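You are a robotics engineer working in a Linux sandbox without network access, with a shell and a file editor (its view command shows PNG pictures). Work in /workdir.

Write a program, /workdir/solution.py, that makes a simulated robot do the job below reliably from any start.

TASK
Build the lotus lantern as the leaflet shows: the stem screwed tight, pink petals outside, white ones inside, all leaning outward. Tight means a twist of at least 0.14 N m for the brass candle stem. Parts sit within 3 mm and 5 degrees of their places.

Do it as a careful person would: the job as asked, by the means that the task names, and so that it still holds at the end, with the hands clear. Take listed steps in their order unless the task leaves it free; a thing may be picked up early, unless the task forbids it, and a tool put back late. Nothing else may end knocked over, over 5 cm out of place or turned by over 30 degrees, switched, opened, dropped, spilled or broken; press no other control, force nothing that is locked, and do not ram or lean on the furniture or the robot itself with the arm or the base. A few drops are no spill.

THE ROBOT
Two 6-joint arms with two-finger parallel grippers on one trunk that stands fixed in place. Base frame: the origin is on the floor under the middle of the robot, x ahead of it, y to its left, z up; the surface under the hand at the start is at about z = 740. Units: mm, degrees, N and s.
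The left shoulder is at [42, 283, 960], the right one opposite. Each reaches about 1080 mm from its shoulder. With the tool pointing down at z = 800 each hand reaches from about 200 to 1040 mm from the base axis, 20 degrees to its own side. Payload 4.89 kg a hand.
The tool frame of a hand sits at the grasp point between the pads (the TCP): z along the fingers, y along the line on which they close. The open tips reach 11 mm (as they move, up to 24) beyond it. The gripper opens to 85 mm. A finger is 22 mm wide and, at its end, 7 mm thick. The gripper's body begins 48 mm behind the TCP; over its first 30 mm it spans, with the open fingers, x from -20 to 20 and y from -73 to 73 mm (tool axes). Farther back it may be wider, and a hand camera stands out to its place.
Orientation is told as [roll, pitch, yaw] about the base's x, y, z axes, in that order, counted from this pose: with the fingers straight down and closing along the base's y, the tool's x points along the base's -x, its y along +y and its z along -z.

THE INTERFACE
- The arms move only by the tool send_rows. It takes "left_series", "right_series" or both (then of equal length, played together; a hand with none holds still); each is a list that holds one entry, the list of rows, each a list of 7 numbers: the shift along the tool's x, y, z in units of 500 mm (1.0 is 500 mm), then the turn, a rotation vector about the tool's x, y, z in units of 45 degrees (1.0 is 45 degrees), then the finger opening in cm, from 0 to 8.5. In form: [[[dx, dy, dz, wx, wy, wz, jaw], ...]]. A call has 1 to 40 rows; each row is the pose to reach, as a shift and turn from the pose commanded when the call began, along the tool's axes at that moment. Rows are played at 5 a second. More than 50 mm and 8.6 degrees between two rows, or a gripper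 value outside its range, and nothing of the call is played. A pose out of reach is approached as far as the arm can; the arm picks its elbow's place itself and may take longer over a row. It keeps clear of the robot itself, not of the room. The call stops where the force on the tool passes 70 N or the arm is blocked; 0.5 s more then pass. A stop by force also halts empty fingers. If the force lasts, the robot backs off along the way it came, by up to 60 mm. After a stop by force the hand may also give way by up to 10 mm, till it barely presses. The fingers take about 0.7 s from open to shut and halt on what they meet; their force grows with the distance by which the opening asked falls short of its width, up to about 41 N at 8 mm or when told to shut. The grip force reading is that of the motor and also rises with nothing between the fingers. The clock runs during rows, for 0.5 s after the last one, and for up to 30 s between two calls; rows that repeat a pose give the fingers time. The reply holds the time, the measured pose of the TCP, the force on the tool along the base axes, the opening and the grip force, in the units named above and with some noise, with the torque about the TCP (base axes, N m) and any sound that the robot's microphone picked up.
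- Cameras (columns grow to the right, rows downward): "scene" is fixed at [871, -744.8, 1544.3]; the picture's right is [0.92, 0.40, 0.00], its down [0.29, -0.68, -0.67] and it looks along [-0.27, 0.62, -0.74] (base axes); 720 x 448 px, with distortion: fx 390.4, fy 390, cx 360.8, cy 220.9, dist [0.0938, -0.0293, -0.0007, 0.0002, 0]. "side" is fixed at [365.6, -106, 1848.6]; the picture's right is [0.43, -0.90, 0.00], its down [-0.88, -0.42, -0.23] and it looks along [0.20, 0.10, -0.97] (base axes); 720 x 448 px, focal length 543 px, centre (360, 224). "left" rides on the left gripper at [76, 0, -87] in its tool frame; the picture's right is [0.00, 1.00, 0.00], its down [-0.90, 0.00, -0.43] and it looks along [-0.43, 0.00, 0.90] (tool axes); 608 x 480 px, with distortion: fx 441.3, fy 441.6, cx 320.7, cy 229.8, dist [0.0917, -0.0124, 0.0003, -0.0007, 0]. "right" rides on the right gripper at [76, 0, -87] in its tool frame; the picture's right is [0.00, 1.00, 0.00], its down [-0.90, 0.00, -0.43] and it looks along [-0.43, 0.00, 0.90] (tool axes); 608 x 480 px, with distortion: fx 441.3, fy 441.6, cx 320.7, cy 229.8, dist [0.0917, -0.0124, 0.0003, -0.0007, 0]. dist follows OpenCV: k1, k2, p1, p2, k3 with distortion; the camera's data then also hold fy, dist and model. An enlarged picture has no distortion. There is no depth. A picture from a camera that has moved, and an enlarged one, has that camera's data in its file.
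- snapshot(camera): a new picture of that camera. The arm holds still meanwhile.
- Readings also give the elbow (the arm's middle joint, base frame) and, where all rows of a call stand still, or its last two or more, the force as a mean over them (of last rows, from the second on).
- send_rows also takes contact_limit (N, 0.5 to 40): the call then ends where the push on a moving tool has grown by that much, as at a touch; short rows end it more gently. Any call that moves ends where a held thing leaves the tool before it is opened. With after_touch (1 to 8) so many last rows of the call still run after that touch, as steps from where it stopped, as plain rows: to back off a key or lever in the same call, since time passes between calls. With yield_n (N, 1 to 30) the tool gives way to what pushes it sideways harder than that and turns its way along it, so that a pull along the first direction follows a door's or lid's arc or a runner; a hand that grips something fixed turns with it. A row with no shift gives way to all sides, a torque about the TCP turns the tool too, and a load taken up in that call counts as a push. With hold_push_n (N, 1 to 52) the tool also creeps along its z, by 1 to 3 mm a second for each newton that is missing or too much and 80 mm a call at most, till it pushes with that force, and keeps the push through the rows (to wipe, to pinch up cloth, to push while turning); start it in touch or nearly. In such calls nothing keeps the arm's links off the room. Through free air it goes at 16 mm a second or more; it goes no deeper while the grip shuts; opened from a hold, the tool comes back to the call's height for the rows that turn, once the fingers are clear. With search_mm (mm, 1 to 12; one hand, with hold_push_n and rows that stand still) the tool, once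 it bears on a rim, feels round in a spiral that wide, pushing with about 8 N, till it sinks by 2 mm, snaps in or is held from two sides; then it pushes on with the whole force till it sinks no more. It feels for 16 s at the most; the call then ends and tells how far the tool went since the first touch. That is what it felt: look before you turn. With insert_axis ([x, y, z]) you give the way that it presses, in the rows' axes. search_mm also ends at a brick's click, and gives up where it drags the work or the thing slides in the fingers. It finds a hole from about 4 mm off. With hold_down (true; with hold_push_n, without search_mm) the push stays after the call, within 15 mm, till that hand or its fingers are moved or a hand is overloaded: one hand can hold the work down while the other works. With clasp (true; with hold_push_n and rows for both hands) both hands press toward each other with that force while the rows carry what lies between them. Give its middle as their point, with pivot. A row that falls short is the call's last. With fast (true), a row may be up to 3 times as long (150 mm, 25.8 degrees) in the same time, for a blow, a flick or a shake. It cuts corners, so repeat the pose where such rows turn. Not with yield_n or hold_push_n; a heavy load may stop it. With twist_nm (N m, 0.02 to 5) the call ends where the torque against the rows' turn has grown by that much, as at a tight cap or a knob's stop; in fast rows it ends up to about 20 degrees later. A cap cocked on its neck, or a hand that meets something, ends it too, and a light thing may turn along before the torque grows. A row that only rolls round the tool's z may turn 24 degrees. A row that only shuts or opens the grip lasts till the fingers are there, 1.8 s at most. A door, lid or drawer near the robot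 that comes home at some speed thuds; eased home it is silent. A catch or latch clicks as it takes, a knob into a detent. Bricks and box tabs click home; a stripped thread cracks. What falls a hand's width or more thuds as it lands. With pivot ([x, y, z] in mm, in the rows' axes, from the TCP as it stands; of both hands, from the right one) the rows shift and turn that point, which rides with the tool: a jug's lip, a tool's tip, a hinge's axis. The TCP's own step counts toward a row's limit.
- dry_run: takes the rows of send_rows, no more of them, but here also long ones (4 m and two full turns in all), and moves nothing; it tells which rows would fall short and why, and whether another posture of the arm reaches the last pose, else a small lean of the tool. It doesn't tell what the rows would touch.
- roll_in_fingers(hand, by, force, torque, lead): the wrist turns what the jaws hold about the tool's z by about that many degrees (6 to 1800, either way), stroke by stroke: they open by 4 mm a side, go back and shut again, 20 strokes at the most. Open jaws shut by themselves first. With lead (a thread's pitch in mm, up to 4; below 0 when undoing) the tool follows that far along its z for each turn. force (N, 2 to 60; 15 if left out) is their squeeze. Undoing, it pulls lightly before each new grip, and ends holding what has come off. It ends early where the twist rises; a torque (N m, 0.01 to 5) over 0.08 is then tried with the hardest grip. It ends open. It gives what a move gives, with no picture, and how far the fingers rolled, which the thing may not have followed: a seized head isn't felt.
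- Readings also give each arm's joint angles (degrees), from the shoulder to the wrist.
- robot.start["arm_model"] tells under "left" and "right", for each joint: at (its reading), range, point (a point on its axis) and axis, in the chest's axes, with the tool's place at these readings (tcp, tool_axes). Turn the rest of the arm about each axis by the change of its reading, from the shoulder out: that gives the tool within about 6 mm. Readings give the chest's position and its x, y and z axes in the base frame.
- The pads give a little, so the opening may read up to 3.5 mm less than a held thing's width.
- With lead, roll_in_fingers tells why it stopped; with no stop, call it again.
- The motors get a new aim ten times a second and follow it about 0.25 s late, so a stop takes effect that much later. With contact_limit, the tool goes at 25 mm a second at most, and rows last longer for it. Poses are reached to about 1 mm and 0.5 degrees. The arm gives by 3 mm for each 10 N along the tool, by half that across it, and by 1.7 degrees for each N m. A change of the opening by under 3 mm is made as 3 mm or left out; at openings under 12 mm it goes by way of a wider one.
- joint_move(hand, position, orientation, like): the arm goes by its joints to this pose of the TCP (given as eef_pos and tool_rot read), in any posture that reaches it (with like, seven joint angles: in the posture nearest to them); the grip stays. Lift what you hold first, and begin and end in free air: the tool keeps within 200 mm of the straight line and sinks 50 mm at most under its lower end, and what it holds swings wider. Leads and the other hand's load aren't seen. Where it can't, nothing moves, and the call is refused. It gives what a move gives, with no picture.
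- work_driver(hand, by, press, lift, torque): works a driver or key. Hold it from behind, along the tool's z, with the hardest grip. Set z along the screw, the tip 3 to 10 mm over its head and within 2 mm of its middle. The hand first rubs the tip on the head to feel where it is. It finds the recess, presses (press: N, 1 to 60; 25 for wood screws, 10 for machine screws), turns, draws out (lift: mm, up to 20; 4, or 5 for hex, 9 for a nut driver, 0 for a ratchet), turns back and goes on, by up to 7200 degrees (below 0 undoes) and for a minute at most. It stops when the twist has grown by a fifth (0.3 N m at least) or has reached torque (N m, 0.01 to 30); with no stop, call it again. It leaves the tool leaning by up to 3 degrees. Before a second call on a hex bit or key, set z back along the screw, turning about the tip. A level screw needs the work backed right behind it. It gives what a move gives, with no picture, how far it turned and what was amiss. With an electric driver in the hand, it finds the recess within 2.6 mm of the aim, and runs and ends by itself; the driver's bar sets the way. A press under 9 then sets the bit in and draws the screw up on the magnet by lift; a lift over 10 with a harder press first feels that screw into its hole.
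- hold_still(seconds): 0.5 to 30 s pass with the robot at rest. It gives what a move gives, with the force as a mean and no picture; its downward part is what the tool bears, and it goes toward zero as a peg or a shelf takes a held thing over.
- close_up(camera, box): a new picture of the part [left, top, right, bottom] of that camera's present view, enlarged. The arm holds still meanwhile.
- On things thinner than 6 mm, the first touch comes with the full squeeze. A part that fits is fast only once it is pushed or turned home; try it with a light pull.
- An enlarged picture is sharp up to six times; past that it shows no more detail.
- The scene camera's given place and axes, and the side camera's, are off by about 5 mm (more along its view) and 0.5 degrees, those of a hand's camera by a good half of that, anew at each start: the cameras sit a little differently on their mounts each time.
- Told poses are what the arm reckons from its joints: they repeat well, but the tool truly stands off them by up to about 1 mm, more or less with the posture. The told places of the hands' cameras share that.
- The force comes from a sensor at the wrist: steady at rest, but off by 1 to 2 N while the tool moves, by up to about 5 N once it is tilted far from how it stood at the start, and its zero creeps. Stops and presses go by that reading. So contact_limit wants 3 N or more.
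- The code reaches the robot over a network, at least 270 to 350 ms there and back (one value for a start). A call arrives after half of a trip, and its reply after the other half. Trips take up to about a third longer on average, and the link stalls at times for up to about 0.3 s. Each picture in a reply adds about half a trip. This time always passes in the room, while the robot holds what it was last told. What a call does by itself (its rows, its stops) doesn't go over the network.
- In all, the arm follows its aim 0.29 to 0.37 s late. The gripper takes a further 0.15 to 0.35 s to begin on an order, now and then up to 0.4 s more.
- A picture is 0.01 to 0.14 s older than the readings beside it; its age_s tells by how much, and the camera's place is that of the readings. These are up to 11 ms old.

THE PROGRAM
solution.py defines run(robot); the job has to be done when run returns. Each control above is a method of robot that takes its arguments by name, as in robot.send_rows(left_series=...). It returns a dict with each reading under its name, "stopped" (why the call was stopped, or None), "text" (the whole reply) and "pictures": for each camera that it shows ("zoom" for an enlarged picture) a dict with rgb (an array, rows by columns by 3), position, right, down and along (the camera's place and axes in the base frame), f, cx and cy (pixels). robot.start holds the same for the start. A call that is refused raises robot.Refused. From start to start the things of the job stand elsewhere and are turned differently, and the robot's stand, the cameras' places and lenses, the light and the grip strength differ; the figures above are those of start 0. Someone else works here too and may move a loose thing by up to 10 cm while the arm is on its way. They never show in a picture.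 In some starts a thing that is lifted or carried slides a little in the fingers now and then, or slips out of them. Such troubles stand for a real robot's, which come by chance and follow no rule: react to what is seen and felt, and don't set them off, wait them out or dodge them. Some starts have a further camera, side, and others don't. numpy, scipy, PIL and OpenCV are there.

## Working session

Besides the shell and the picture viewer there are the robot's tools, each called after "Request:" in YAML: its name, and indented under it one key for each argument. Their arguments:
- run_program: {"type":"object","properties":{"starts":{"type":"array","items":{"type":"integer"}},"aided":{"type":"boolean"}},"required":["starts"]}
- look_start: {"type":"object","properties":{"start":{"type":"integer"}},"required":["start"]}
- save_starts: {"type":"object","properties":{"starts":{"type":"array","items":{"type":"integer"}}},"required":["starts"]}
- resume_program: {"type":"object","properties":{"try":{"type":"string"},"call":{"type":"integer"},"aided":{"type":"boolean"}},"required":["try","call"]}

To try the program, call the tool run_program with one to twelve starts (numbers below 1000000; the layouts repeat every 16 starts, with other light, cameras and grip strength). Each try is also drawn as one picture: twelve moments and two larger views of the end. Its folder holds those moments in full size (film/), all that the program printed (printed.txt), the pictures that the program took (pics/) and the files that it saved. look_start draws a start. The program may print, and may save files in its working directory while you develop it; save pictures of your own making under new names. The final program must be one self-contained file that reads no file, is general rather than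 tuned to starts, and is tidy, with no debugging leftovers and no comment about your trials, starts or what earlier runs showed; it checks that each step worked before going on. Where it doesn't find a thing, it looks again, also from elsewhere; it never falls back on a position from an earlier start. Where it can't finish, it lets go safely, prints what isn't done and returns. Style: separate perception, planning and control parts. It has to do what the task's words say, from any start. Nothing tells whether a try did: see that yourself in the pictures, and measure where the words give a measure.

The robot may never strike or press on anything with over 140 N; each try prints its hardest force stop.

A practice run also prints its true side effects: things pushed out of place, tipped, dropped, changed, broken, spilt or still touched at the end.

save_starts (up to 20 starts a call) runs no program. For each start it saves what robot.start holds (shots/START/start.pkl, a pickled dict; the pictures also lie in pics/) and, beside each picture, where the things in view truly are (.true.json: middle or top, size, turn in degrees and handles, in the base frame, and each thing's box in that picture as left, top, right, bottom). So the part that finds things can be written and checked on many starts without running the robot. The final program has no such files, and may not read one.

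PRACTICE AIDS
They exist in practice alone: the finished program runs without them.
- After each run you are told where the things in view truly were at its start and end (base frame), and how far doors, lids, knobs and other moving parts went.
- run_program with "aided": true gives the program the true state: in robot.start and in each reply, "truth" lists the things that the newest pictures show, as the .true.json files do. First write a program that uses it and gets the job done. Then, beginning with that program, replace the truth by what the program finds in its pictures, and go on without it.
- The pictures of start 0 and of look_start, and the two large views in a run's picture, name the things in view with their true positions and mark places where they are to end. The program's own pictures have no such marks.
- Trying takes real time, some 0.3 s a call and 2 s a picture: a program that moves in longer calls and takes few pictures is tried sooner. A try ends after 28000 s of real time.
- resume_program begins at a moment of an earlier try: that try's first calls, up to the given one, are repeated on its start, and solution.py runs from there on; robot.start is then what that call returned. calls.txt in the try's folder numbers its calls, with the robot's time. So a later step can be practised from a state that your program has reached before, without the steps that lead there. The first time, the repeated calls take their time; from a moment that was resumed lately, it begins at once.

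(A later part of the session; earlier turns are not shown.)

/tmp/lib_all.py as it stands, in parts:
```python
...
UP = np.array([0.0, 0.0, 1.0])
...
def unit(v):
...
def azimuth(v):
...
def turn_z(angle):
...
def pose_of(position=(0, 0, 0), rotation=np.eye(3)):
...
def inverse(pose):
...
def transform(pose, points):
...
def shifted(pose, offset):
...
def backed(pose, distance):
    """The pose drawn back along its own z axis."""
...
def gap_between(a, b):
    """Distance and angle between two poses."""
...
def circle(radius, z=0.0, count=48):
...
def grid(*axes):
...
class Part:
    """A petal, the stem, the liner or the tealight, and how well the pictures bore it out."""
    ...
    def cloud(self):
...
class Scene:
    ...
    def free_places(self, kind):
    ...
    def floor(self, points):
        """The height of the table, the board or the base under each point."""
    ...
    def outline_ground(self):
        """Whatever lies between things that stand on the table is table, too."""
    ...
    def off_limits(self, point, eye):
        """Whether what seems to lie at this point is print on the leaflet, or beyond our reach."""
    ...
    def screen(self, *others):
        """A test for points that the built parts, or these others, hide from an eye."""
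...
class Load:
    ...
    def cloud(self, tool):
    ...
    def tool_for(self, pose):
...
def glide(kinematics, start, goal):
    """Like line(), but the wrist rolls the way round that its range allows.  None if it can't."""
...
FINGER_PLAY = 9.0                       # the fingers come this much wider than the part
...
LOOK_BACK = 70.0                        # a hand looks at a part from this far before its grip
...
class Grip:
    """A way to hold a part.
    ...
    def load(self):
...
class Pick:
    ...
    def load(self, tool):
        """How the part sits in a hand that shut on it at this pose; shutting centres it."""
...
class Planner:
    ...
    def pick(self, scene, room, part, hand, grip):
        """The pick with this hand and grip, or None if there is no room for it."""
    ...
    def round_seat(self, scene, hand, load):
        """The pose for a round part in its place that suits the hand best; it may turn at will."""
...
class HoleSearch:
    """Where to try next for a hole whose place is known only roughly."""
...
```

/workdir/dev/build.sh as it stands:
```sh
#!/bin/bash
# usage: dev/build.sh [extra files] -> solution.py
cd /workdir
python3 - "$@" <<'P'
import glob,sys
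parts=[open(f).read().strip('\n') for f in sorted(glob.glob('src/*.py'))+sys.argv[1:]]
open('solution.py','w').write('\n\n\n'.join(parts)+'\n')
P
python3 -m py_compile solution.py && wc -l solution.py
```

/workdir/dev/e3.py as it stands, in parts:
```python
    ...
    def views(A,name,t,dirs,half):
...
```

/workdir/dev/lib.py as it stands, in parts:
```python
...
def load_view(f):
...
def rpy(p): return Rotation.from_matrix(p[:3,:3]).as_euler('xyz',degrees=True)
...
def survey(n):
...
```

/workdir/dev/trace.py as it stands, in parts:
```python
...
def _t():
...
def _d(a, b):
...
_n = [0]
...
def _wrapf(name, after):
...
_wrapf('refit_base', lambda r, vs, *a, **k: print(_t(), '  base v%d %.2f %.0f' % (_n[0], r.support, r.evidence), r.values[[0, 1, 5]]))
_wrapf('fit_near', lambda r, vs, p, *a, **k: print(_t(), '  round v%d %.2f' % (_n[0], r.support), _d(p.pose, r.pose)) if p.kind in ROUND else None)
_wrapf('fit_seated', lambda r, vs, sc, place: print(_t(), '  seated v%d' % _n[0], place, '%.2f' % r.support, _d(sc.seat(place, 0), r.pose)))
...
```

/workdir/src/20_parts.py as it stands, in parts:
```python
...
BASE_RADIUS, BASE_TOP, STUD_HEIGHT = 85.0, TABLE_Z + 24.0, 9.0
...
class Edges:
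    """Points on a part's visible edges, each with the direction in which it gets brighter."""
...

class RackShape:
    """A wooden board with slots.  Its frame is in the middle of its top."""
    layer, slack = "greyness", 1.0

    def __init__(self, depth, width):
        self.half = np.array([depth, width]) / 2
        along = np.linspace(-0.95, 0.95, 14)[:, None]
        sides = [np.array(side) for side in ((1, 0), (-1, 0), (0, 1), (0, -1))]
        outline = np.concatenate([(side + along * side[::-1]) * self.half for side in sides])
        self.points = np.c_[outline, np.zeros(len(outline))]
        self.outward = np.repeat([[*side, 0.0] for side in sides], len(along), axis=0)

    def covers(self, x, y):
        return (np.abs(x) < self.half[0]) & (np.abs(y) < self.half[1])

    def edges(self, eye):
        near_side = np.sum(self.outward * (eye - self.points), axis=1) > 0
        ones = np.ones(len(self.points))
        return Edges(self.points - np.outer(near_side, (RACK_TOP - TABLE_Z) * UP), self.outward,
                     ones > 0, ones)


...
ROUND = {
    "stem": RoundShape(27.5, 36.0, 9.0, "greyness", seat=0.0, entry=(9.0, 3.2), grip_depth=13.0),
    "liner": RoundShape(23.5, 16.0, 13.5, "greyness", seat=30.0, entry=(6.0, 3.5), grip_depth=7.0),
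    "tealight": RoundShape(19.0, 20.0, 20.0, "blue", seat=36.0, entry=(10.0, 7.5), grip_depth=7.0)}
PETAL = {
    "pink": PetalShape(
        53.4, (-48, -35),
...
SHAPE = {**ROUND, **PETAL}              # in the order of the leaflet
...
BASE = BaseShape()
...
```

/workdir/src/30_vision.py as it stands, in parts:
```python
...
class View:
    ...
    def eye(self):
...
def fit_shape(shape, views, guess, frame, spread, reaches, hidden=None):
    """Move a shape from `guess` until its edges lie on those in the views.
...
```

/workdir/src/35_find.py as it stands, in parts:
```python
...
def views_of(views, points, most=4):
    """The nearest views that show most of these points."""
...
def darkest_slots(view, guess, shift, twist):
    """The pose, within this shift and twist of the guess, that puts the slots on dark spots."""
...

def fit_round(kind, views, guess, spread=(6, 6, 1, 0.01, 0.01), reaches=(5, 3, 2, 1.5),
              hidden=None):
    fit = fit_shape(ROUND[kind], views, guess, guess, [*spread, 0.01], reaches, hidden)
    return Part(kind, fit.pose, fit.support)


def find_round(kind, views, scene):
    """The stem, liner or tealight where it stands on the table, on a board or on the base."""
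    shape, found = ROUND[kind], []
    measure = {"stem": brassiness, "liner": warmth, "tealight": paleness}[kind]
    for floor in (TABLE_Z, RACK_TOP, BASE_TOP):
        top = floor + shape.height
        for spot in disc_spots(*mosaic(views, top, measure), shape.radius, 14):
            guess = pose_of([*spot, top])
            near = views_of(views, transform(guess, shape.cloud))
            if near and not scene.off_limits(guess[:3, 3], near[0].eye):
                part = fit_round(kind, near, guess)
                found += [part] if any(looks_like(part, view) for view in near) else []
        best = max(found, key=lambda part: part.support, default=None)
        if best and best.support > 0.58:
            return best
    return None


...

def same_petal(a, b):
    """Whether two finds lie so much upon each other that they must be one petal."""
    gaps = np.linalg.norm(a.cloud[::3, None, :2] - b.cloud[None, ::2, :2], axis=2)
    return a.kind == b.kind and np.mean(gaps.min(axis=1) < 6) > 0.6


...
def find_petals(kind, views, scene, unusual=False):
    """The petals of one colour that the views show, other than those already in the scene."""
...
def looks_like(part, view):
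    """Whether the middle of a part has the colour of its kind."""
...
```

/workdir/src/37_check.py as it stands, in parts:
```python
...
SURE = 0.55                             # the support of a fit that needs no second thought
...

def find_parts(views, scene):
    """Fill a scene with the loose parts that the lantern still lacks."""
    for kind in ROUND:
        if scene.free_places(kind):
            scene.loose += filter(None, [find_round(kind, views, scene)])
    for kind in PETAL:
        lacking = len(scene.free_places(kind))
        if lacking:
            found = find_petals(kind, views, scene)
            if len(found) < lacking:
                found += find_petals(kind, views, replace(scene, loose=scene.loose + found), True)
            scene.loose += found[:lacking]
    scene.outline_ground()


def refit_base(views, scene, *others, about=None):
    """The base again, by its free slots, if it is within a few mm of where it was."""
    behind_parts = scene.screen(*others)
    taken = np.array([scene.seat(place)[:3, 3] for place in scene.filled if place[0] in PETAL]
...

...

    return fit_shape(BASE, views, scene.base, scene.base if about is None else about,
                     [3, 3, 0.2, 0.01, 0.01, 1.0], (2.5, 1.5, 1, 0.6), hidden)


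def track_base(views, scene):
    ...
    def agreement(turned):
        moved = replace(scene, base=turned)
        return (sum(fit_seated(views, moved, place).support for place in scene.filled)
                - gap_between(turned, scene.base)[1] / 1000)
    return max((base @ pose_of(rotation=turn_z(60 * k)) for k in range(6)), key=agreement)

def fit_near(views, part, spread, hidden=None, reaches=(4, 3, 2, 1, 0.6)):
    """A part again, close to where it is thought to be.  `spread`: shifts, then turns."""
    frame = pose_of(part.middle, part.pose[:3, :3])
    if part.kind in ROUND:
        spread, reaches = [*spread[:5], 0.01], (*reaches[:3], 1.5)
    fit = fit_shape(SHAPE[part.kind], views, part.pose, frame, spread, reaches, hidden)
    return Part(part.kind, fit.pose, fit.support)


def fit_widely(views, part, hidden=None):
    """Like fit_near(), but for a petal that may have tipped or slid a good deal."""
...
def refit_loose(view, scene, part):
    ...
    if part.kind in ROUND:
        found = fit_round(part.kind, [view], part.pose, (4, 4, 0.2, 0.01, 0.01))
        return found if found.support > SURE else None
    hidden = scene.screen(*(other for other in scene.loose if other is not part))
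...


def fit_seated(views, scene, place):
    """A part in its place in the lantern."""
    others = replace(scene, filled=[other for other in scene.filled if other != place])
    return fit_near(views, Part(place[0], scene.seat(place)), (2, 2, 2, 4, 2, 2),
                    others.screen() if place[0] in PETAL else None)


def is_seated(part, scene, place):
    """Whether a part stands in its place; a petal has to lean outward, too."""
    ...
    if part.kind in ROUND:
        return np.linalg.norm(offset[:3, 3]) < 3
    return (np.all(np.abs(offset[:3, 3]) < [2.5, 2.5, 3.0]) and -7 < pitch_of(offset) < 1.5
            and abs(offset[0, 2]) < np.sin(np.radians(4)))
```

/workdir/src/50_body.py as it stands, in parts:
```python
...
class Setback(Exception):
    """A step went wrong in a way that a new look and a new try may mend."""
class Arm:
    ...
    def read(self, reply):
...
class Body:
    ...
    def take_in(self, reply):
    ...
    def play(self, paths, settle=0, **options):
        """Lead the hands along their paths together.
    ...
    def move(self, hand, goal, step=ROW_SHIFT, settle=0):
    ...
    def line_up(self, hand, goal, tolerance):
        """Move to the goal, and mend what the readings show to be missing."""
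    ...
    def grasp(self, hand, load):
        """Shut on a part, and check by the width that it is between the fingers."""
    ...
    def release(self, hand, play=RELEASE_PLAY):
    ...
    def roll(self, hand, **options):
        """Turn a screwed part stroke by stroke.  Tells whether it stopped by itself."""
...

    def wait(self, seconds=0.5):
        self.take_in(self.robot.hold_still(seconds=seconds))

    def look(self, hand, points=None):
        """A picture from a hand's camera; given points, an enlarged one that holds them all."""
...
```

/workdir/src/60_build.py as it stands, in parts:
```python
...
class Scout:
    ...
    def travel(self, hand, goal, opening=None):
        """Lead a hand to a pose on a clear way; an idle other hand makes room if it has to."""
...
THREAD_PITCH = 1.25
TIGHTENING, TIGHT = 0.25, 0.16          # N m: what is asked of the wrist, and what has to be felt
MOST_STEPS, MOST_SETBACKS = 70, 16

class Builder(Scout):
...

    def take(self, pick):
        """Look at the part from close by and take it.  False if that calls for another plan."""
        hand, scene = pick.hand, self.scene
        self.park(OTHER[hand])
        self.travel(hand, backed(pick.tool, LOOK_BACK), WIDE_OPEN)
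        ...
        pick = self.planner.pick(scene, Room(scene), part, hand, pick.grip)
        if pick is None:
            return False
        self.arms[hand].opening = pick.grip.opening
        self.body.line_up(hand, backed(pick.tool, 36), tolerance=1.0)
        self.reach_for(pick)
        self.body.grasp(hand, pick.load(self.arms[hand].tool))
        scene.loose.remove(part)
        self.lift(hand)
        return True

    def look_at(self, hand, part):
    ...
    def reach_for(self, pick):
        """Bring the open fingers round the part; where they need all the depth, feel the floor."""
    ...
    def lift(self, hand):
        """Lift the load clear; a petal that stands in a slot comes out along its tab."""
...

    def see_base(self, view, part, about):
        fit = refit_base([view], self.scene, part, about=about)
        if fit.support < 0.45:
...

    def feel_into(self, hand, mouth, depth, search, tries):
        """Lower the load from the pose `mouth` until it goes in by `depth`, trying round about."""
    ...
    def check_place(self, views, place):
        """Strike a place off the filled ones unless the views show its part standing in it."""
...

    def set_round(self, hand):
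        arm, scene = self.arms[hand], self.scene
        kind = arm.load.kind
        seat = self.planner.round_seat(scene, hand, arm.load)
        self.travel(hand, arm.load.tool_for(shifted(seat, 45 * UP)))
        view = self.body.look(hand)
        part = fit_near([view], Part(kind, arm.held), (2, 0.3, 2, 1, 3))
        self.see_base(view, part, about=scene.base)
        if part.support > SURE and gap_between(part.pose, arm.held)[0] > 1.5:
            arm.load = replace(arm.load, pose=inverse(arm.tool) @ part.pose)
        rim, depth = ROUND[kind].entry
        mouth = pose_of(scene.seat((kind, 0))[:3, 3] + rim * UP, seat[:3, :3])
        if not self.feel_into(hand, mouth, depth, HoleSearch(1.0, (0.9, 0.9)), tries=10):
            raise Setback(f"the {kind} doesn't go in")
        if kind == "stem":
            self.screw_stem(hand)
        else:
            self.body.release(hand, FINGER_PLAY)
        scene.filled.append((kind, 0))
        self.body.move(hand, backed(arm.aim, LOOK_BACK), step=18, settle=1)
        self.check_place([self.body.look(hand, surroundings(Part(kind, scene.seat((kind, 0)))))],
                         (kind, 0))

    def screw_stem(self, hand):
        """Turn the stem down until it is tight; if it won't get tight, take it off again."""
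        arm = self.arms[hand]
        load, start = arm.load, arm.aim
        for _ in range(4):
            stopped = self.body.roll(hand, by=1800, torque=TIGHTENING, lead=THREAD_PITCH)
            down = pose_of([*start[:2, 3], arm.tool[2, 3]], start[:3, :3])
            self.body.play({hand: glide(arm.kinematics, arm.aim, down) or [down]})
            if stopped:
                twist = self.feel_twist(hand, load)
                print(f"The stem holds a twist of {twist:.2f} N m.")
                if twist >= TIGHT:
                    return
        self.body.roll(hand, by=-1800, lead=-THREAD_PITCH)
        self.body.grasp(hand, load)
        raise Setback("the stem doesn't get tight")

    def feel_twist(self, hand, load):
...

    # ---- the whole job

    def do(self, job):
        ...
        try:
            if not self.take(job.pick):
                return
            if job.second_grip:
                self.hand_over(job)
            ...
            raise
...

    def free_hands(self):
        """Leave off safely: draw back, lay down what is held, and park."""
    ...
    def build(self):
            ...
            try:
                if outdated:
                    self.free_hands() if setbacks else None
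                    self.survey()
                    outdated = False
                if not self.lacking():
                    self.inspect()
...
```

View /tmp/m.png

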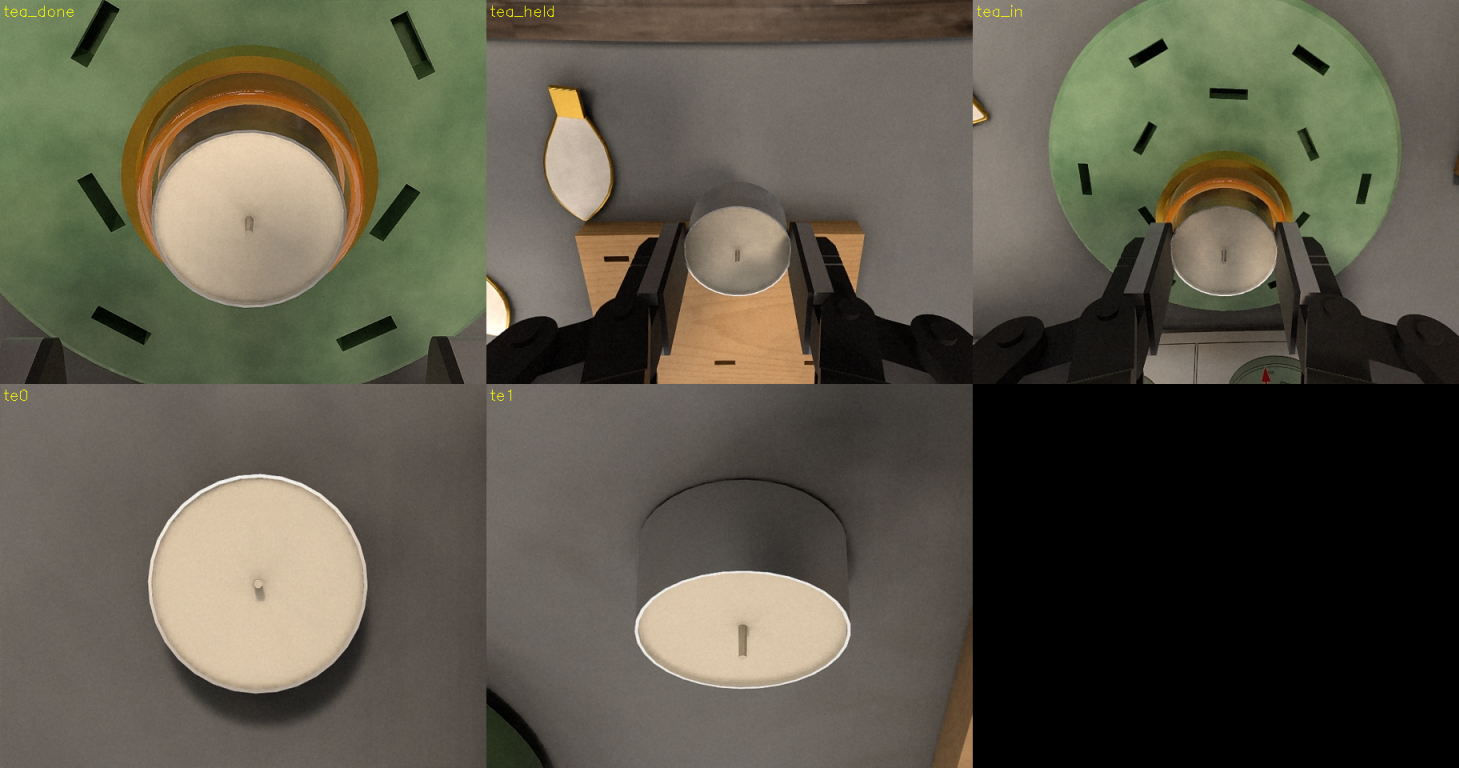

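```bash
cd /workdir && python3 - <<'E'
def sub(p,a,b,n=1):
    s=open(p).read(); assert s.count(a)>=1,(p,a); open(p,'w').write(s.replace(a,b) if n==0 else s.replace(a,b,n))
sub('src/20_parts.py','''class RackShape:''','''class RingsShape:
    """The circular edges that a round part shows from close by, each as (radius, height)."""
    layer, slack = "colour", 0.25

    def __init__(self, top, skirt=()):
        self.points = np.concatenate([circle(*ring) for ring in (*top, *skirt)])
        self.outward = unit(self.points * [1, 1, 0])
        self.on_top = np.arange(len(self.points)) < len(circle(1.0)) * len(top)

    def edges(self, eye):
        near_side = np.sum(self.outward * unit(eye - self.points), axis=1) > 0.15
        return Edges(self.points, self.outward, self.on_top | near_side,
                     np.full(len(self.points), 0.9))


class RackShape:''')
sub('src/20_parts.py','''PETAL = {
''','''RINGS = {"stem": RingsShape([(27.5, 0.0), (24.0, 0.0)], [(27.5, -9.0)]),
         "liner": RingsShape([(23.5, -1.2), (20.9, -1.2)], [(23.5, -16.0)]),
         "tealight": RingsShape([(19.0, -0.2)])}
PETAL = {
''')
sub('src/35_find.py','''def fit_round(kind, views, guess, spread=(6, 6, 1, 0.01, 0.01), reaches=(5, 3, 2, 1.5),
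              hidden=None):
    fit = fit_shape(ROUND[kind], views, guess, guess, [*spread, 0.01], reaches, hidden)
    return Part(kind, fit.pose, fit.support)
''','''def fit_round(kind, views, guess):
    fit = fit_shape(ROUND[kind], views, guess, guess, [6, 6, 1, 0.01, 0.01, 0.01], (5, 3, 2, 1.5))
    return Part(kind, fit.pose, fit.support)
''')
sub('src/35_find.py','''            if near and not scene.off_limits(guess[:3, 3], near[0].eye):
''','''            if (near and scene.floor(guess[:3, 3])[0] == floor
                    and not scene.off_limits(guess[:3, 3], near[0].eye)):
''')
sub('src/37_check.py','''def find_parts(views, scene):
    """Fill a scene with the loose parts that the lantern still lacks."""
    for kind in ROUND:
        if scene.free_places(kind):
            scene.loose += filter(None, [find_round(kind, views, scene)])
    for kind in PETAL:
        lacking = len(scene.free_places(kind))
        if lacking:
            found = find_petals(kind, views, scene)
            if len(found) < lacking:
                found += find_petals(kind, views, replace(scene, loose=scene.loose + found), True)
            scene.loose += found[:lacking]
    scene.outline_ground()
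''','''def find_again(views, scene, part):
    """A part about where it was last seen or left, if the views bear that out; else None."""
    near = views_of(views, part.cloud[::4], 3)
    if not near:
        return None
    if part.kind in ROUND:
        found = fit_round(part.kind, near, part.pose)
    else:
        found = fit_widely(near, part, scene.screen())
    good = found.support > 0.4 and any(looks_like(found, view) for view in near)
    return found if good else None


def find_parts(views, scene, former):
    """Fill a scene with the loose parts that the lantern still lacks; `former` are hints."""
    for kind in SHAPE:
        def searches():
            yield [find_round(kind, views, scene)] if kind in ROUND else find_petals(kind, views, scene)
            yield [find_again(views, scene, part) for part in former if part.kind == kind
                   and not any(same_part(part, other) for other in scene.loose)]
            yield [] if kind in ROUND else find_petals(kind, views, scene, unusual=True)

        total, search = len(scene.loose) + len(scene.free_places(kind)), searches()
        while len(scene.loose) < total and (found := next(search, None)) is not None:
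            for part in filter(None, found):
                if len(scene.loose) < total and not any(
                        same_part(part, other) for other in scene.loose + scene.built):
                    scene.loose.append(part)
    scene.outline_ground()
''')
sub('src/35_find.py','same_petal','same_part',0)
sub('src/35_find.py','''they must be one petal."""''','''they must be one part."""''')
sub('src/37_check.py','''    if part.kind in ROUND:
        spread, reaches = [*spread[:5], 0.01], (*reaches[:3], 1.5)
    fit = fit_shape(SHAPE[part.kind], views, part.pose, frame, spread, reaches, hidden)
    return Part(part.kind, fit.pose, fit.support)
''','''    fit = fit_shape(PETAL[part.kind], views, part.pose, frame, spread, reaches, hidden)
    return Part(part.kind, fit.pose, fit.support)


def fit_rings(views, part, spread, axes=np.eye(3)):
    """A round part in close views.  Its rings are easily mixed up, so it takes several guesses.

    `spread`: shifts along the `axes`, then tilts about the first two."""
    steps = grid(*([0, -3, 3, -6, 6] if free >= 3 else [0] for free in spread[:3]))
    best = Part(part.kind, part.pose, 0.0)
    for step in sorted(steps, key=np.linalg.norm):
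        guess = shifted(part.pose, axes @ step)
        fit = fit_shape(RINGS[part.kind], views, guess, pose_of(guess[:3, 3], axes),
                        [*spread, 0.01], (3, 2, 1, 0.6))
        if fit.support > best.support + 0.03:
            best = Part(part.kind, fit.pose, fit.support)
        if best.support > 0.68:
            break
    return best
''')
sub('src/37_check.py','''    """A part again, close to where''','''    """A petal again, close to where''')
sub('src/37_check.py','''        found = fit_round(part.kind, [view], part.pose, (4, 4, 0.2, 0.01, 0.01))
''','''        found = fit_rings([view], part, (4, 4, 0.2, 0.01, 0.01))
''')
sub('src/37_check.py','''    others = replace(scene, filled=[other for other in scene.filled if other != place])
    return fit_near(views, Part(place[0], scene.seat(place)), (2, 2, 2, 4, 2, 2),
                    others.screen() if place[0] in PETAL else None)
''','''    part = Part(place[0], scene.seat(place))
    if part.kind in ROUND:
        return fit_rings(views, part, (2, 2, 3, 1, 1))
    others = replace(scene, filled=[other for other in scene.filled if other != place])
    return fit_near(views, part, (2, 2, 2, 4, 2, 2), others.screen())
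''')
sub('src/37_check.py','''        return np.linalg.norm(offset[:3, 3]) < 3
''','''        return np.linalg.norm(offset[:2, 3]) < 3 and abs(offset[2, 3]) < 2.8
''')
sub('src/37_check.py','''        return (sum(fit_seated(views, moved, place).support for place in scene.filled)
''','''        return (sum(fit_seated(views, moved, place).support
                    for place in scene.filled if place[0] in PETAL)
''')
sub('src/37_check.py','''    """The base again, by its free slots, if it is within a few mm of where it was."""''','''    """The base again, by its free slots, if it is close to where it was."""''')
sub('src/37_check.py','''    return fit_shape(BASE, views, scene.base, scene.base if about is None else about,
                     [3, 3, 0.2, 0.01, 0.01, 1.0], (2.5, 1.5, 1, 0.6), hidden)
''','''    def fit_from(guess):
        return fit_shape(BASE, views, guess, guess if about is None else about,
                         [3, 3, 0.2, 0.01, 0.01, 1.0], (2.5, 1.5, 1, 0.6), hidden)

    fit = fit_from(scene.base)
    if fit.support < 0.45 and len(views) == 1:
        fit = max(fit, fit_from(darkest_slots(views[0], scene.base, 9, 24)),
                  key=lambda fit: fit.support)
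    return fit
''')

p='src/60_build.py'
sub(p,'''        find_parts(views, scene)
''','''        find_parts(views, scene, self.scene.loose if self.scene else [])
''')
s=open(p).read()
a=s.index('    def set_round(self, hand):'); b=s.index('    # ---- the whole job')
s=s[:a]+'''    def set_round(self, hand):
        arm, scene = self.arms[hand], self.scene
        kind = arm.load.kind
        seat = self.planner.round_seat(scene, hand, arm.load)
        self.travel(hand, arm.load.tool_for(shifted(seat, 45 * UP)))
        view = self.body.look(hand)
        part = fit_rings([view], Part(kind, arm.held), (3, 0.3, 3, 0.5, 2), arm.tool[:3, :3])
        if part.support > SURE and np.any(np.array(gap_between(part.pose, arm.held)) > [2.5, 3]):
            arm.load = replace(arm.load, pose=inverse(arm.tool) @ part.pose)
        self.see_base(view, part)
        rim, depth = ROUND[kind].entry
        mouth = pose_of(scene.seat((kind, 0))[:3, 3] + rim * UP, seat[:3, :3])
        if not self.feel_into(hand, mouth, depth, HoleSearch(1.0, (0.9, 0.9)), tries=10):
            raise Setback(f"the {kind} doesn't go in")
        self.body.release(hand, FINGER_PLAY)
        self.finish_round(hand, kind)

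    def finish_round(self, hand, kind):
        """With the open fingers round a part in its place: screw it, leave it and check it."""
        scene = self.scene
        if kind == "stem":
            self.screw_stem(hand)
        scene.filled.append((kind, 0))
        self.body.move(hand, backed(self.arms[hand].aim, LOOK_BACK), step=18, settle=1)
        view = self.body.look(hand, transform(scene.base, circle(BASE_RADIUS - 8)))
        self.see_base(view)
        self.check_place([view], (kind, 0))

    def screw_stem(self, hand):
        """Turn the stem down until it is tight; if it won't get tight, take it off again."""
        arm = self.arms[hand]
        grip = Grip("stem", "rim", azimuth(-arm.aim[:3, 0]))
        upright = shifted(self.scene.seat(("stem", 0)) @ grip.pose, 3 * UP)
        self.body.line_up(hand, upright, tolerance=0.4)
        for _ in range(3):
            stopped = self.body.roll(hand, by=1800, torque=TIGHTENING, lead=THREAD_PITCH)
            upright = shifted(upright, (arm.tool - upright)[2, 3] * UP)
            self.body.play({hand: glide(arm.kinematics, arm.aim, upright) or [upright]})
            if stopped and self.holds_twist(hand, grip.load):
                return
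        if any(self.body.roll(hand, by=-1800, lead=-THREAD_PITCH) for _ in range(3)):
            self.body.grasp(hand, grip.load)
        raise Setback("the stem doesn't get tight")

    def holds_twist(self, hand, load):
        """Whether the stem stands a twist that counts as tight without turning on."""
        arm = self.arms[hand]
        self.body.grasp(hand, load)
        rows = [arm.aim @ pose_of(rotation=turn_z(angle)) for angle in np.arange(1, 21) / 4]
        holds = self.body.play({hand: rows}, twist_nm=TIGHT)
        self.body.release(hand, FINGER_PLAY)
        return holds

'''+s[b:]
open(p,'w').write(s)
sub(p,"TIGHTENING, TIGHT = 0.25, 0.16          # N m: what is asked of the wrist, and what has to be felt","TIGHTENING, TIGHT = 0.24, 0.17          # N m: what is asked of the wrist, and what has to be felt")
sub(p,'''    def see_base(self, view, part, about):
        fit = refit_base([view], self.scene, part, about=about)''','''    def see_base(self, view, *parts, about=None):
        fit = refit_base([view], self.scene, *parts, about=about)''')
sub(p,'''    def take(self, pick):
        """Look at the part from close by and take it.  False if that calls for another plan."""
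        hand, scene = pick.hand, self.scene
''','''    def approach(self, pick):
        """Look at the part from close by and put the open fingers round it.

        Returns the pick as it now is, or None if the close look calls for another plan."""
        hand, scene = pick.hand, self.scene
''')
sub(p,'''        if pick is None:
            return False
        self.arms[hand].opening = pick.grip.opening
        self.body.line_up(hand, backed(pick.tool, 36), tolerance=1.0)
        self.reach_for(pick)
        self.body.grasp(hand, pick.load(self.arms[hand].tool))
        scene.loose.remove(part)
        self.lift(hand)
        return True
''','''        if pick:
            self.arms[hand].opening = pick.grip.opening
            self.body.line_up(hand, backed(pick.tool, 36), tolerance=1.0)
            self.reach_for(pick)
        return pick

    def take(self, pick):
        self.body.grasp(pick.hand, pick.load(self.arms[pick.hand].tool))
        self.scene.loose.remove(pick.part)
        self.lift(pick.hand)
''')
sub(p,'''            if not self.take(job.pick):
                return
''','''            pick = self.approach(job.pick)
            if pick is None:
                return
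            if pick.part.kind == "stem" and gap_between(pick.part.pose, self.scene.seat(job.place))[0] < 8:
                self.scene.loose.remove(pick.part)          # it is on its stud already
                return self.finish_round(hand, "stem")
            self.take(pick)
''')
sub(p,'''                if outdated:
                    self.free_hands() if setbacks else None
                    self.survey()
''','''                if outdated:
                    if setbacks:
                        self.free_hands()
                    self.survey()
''')
sub('src/50_body.py','''    def wait(self, seconds=0.5):
        self.take_in(self.robot.hold_still(seconds=seconds))

''','')
sub('dev/trace.py','''_wrapf('fit_near', lambda r, vs, p, *a, **k: print(_t(), '  round v%d %.2f' % (_n[0], r.support), _d(p.pose, r.pose)) if p.kind in ROUND else None)''','''_wrapf('fit_rings', lambda r, vs, p, *a, **k: print(_t(), '  rings v%d %.2f' % (_n[0], r.support), _d(p.pose, r.pose)) if len(a) > 1 else None)''')
E
cat > /tmp/a.py <<'E'
import sys; sys.path.insert(0,'/workdir/dev')
from lib import *
import time
for s,n,kind,mode in ((64,13,'stem','l'),(64,14,'stem','h'),(64,15,'stem','s'),(64,16,'liner','l'),(64,17,'liner','h'),(64,42,'liner','l'),(64,61,'liner','l'),(65,20,'stem','l'),(65,21,'stem','h')):
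    v,e=load_view('/workdir/runs/017_start%d/v%03d'%(s,n))
    sc=e['scene']; ax=np.eye(3)
    if mode=='l': g=[p for k,p,_ in sc['loose'] if k==kind][0]; sp=(4,4,0.2,.01,.01)
    elif mode=='h': a=e['arms'][v.hand]; g=a[0]@a[3][1]; sp=(3,0.3,3,.5,2); ax=a[0][:3,:3]
    else: g=pose_of([703.1,-17.1,800]); sp=(2,2,3,1,1)
    res=[]; t=time.time()
    for d in ([0,0,0],[5,0,0],[-4,3,0],[0,-5,0]):
        g2=shifted(g,d if mode=='l' else [d[0],0,d[1]] if mode=='h' else [0,0,d[0]])
        f=fit_rings([v],Part(kind,g2),sp,ax)
        res.append('%.2f %s %s'%(f.support,(inverse(g)@f.pose)[:3,3].round(1),rpy(inverse(g)@f.pose)[:2].round(1)))
    print(s,n,kind,mode,' | '.join(res),'%.1f'%(time.time()-t))
E
OMP_NUM_THREADS=1 python3 /tmp/a.py; cat dev/t_find.py
```

```text
64 13 stem l 0.69 [0.8 0.3 0.3] [-0. -0.] | 0.69 [0.8 0.3 0.3] [-0. -0.] | 0.69 [0.8 0.3 0.3] [-0. -0.] | 0.70 [0.8 0.3 0.3] [-0. -0.] 0.2
64 14 stem h 0.82 [-0.9  0.1  0.3] [0.  0.2] | 0.82 [-0.7  0.   0.1] [0.1 0.3] | 0.82 [-1.4  0.1  0.6] [ 0.  -0.2] | 0.82 [-0.9  0.   0.3] [0.  0.2] 0.1
64 15 stem s 0.80 [1.4 0.7 1.1] [ 0.5 -0.5] | 0.83 [1.6 0.9 1.1] [ 0.1 -0.2] | 0.83 [1.6 0.9 1. ] [ 0.1 -0.3] | 0.80 [1.4 0.7 1.1] [ 0.5 -0.5] 0.1
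64 16 liner l 0.78 [ 2.1  1.  -0. ] [-0. -0.] | 0.70 [ 2.7  0.8 -0. ] [-0.  0.] | 0.68 [2.2 1.6 0. ] [-0.  0.] | 0.80 [ 2.5  0.8 -0.1] [-0.  0.] 0.3
64 17 liner h 0.74 [0.1 0.1 1.4] [ 0.1 -0.7] | 0.78 [0.1 0.1 2.2] [-0.   1.4] | 0.71 [-0.5  0.   2.1] [ 0.1 -0.5] | 0.74 [0.1 0.1 1.3] [ 0.1 -0.8] 0.1
64 42 liner l 0.77 [ 2.7  0.3 -0.1] [-0.  0.] | 0.74 [ 2.9  0.2 -0. ] [-0.  0.] | 0.77 [ 2.7  0.3 -0.1] [-0.  0.] | 0.75 [ 2.4  0.5 -0.1] [0. 0.] 0.4
64 61 liner l 0.77 [ 2.7  0.4 -0.1] [0. 0.] | 0.76 [ 2.9  0.4 -0. ] [0. 0.] | 0.75 [ 2.7  0.4 -0.1] [0. 0.] | 0.70 [ 2.4  0.3 -0.1] [0. 0.] 0.4
65 20 stem l 0.78 [ 1.2  1.1 -0.1] [-0. -0.] | 0.78 [ 1.2  1.1 -0.1] [-0. -0.] | 0.78 [ 1.2  1.1 -0.1] [-0. -0.] | 0.78 [ 1.2  1.1 -0.1] [-0. -0.] 0.3
65 21 stem h 0.83 [-0.1 -0.2 -0.3] [ 0.  -0.1] | 0.82 [-0.1 -0.2 -0.4] [ 0.  -0.1] | 0.83 [-0.7 -0.1  0.5] [-0.1  0.5] | 0.69 [ 1.4 -0.1 -4.4] [0.  1.2] 0.1
exec(open('/workdir/dev/lib.py').read())
import time
ims=[]
for n in map(int,sys.argv[1:]):
    vs=calibrated(n)[0]; T=truths(n); t0=time.process_time()
    base=find_base(vs); tb=[t for t in T if 'base' in t['name']][0]
    leaf=find_leaflet(vs,base); racks=find_racks(vs); t1=time.process_time()
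    ro=Scene(base,leaf,racks)
    rs=[find_round(k,vs,ro) for k in ROUND]; t2=time.process_time()
    ps=[p for k in PETAL for p in find_petals(k,vs,ro)]; t3=time.process_time()
    if 0:print(n,'base',None if base is None else (base[:2,3]-tb['centre'][:2],round(wrap(azimuth(base[:3,0])-tb['yaw'],60),1)),'leaf',leaf[:2,3].round(),round(azimuth(leaf[:3,0])),'racks',[(int(s.half[1]),p[:2,3].round(),round(azimuth(p[:3,0]))) for s,p in racks],'t %.1f %.1f %.1f'%(t1-t0,t2-t1,t3-t2))
    print(n,' '.join('%s %.2f(%.0f,%.0f)'%(p.kind[0],p.support,*compare(p,T)[:2]) if p else 'NONE' for p in rs),'|',len(ps),' '.join('%s%.2f%s'%(p.kind[0],p.support,'' if (np.abs(compare(p,T))<[6,5,4,6]).all() else '!(%.0f,%.0f,%.0f,%.0f)'%compare(p,T)) for p in ps))
    maps=[top_view(v,750) for v in vs]; im=(sum(c*s[...,None] for c,s in maps)/np.maximum(sum(s*1. for c,s in maps),1)[...,None]*120).clip(0,255).astype(np.uint8)[...,::-1].copy()
    px=lambda P:((np.array(P)[:,:2]-MAP_CORNER)/MAP_STEP)[:,::-1].round().astype(int)
    for P,col in [(transform(p,s.points),(255,0,0)) for s,p in racks]+[(transform(leaf,LEAFLET.edges(0).points),(0,0,255))]+[(transform(p.pose,PETAL[p.kind].wire),(0,160,0)) for p in ps]+[(p.cloud,(255,0,255)) for p in rs if p]:
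        for q in px(P): cv2.circle(im,tuple(map(int,q)),1,col,-1)
    ims.append(np.ascontiguousarray(im[::-1,::-1][40:460,30:]))
montage(ims,3,'v/find_%s.png'%sys.argv[1],.9)
```

```bash
cd /workdir && cat > dev/ed.py <<'E'
def sub(p,a,b,n=1):
    p='/workdir/'+p; s=open(p).read(); assert s.count(a)>=1,(p,a); open(p,'w').write(s.replace(a,b) if n==0 else s.replace(a,b,n))
def between(p,a,b,new):
    p='/workdir/'+p; s=open(p).read(); i=s.index(a); j=s.index(b,i) if b else len(s); open(p,'w').write(s[:i]+new+s[j:])
E
python3 - <<'E'
exec(open('/workdir/dev/ed.py').read())
between('src/37_check.py','def find_parts(','def refit_base(','''def candidates(kind, views, scene, former):
    """Parts of a kind that the views show, or None; the costly searches come last."""
    yield from [find_round(kind, views, scene)] if kind in ROUND else find_petals(kind, views, scene)
    for part in former:
        if part.kind == kind and not any(same_part(part, other) for other in scene.loose):
            yield find_again(views, scene, part)
    if kind in PETAL:
        yield from find_petals(kind, views, scene, unusual=True)


def find_parts(views, scene, former):
    """Fill a scene with the loose parts that the lantern still lacks; `former` are hints."""
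    for kind in SHAPE:
        new = (part for part in candidates(kind, views, scene, former) if part
               and not any(same_part(part, other) for other in scene.built + scene.loose))
        for part in itertools.islice(new, len(scene.free_places(kind))):
            scene.loose.append(part)
    scene.outline_ground()


''')
sub('src/37_check.py','best.support > 0.68:','best.support > 0.76:')
sub('src/60_build.py','''            if pick.part.kind == "stem" and gap_between(pick.part.pose, self.scene.seat(job.place))[0] < 8:
                self.scene.loose.remove(pick.part)          # it is on its stud already
''','''            if is_on_stud(pick.part, self.scene):
                self.scene.loose.remove(pick.part)
''')
sub('src/37_check.py','''def is_seated(''','''def is_on_stud(part, scene):
    return part.kind == "stem" and np.linalg.norm((part.pose - scene.base)[:2, 3]) < 5


def is_seated(''')
sub('src/60_build.py','MOST_STEPS, MOST_SETBACKS = 70, 16','MOST_STEPS, MOST_SETBACKS = 70, 16')
E
echo "MOST_SETBACKS = 5" >> dev/trace.py; dev/build.sh dev/trace.py
```

```text
2593 solution.py
```

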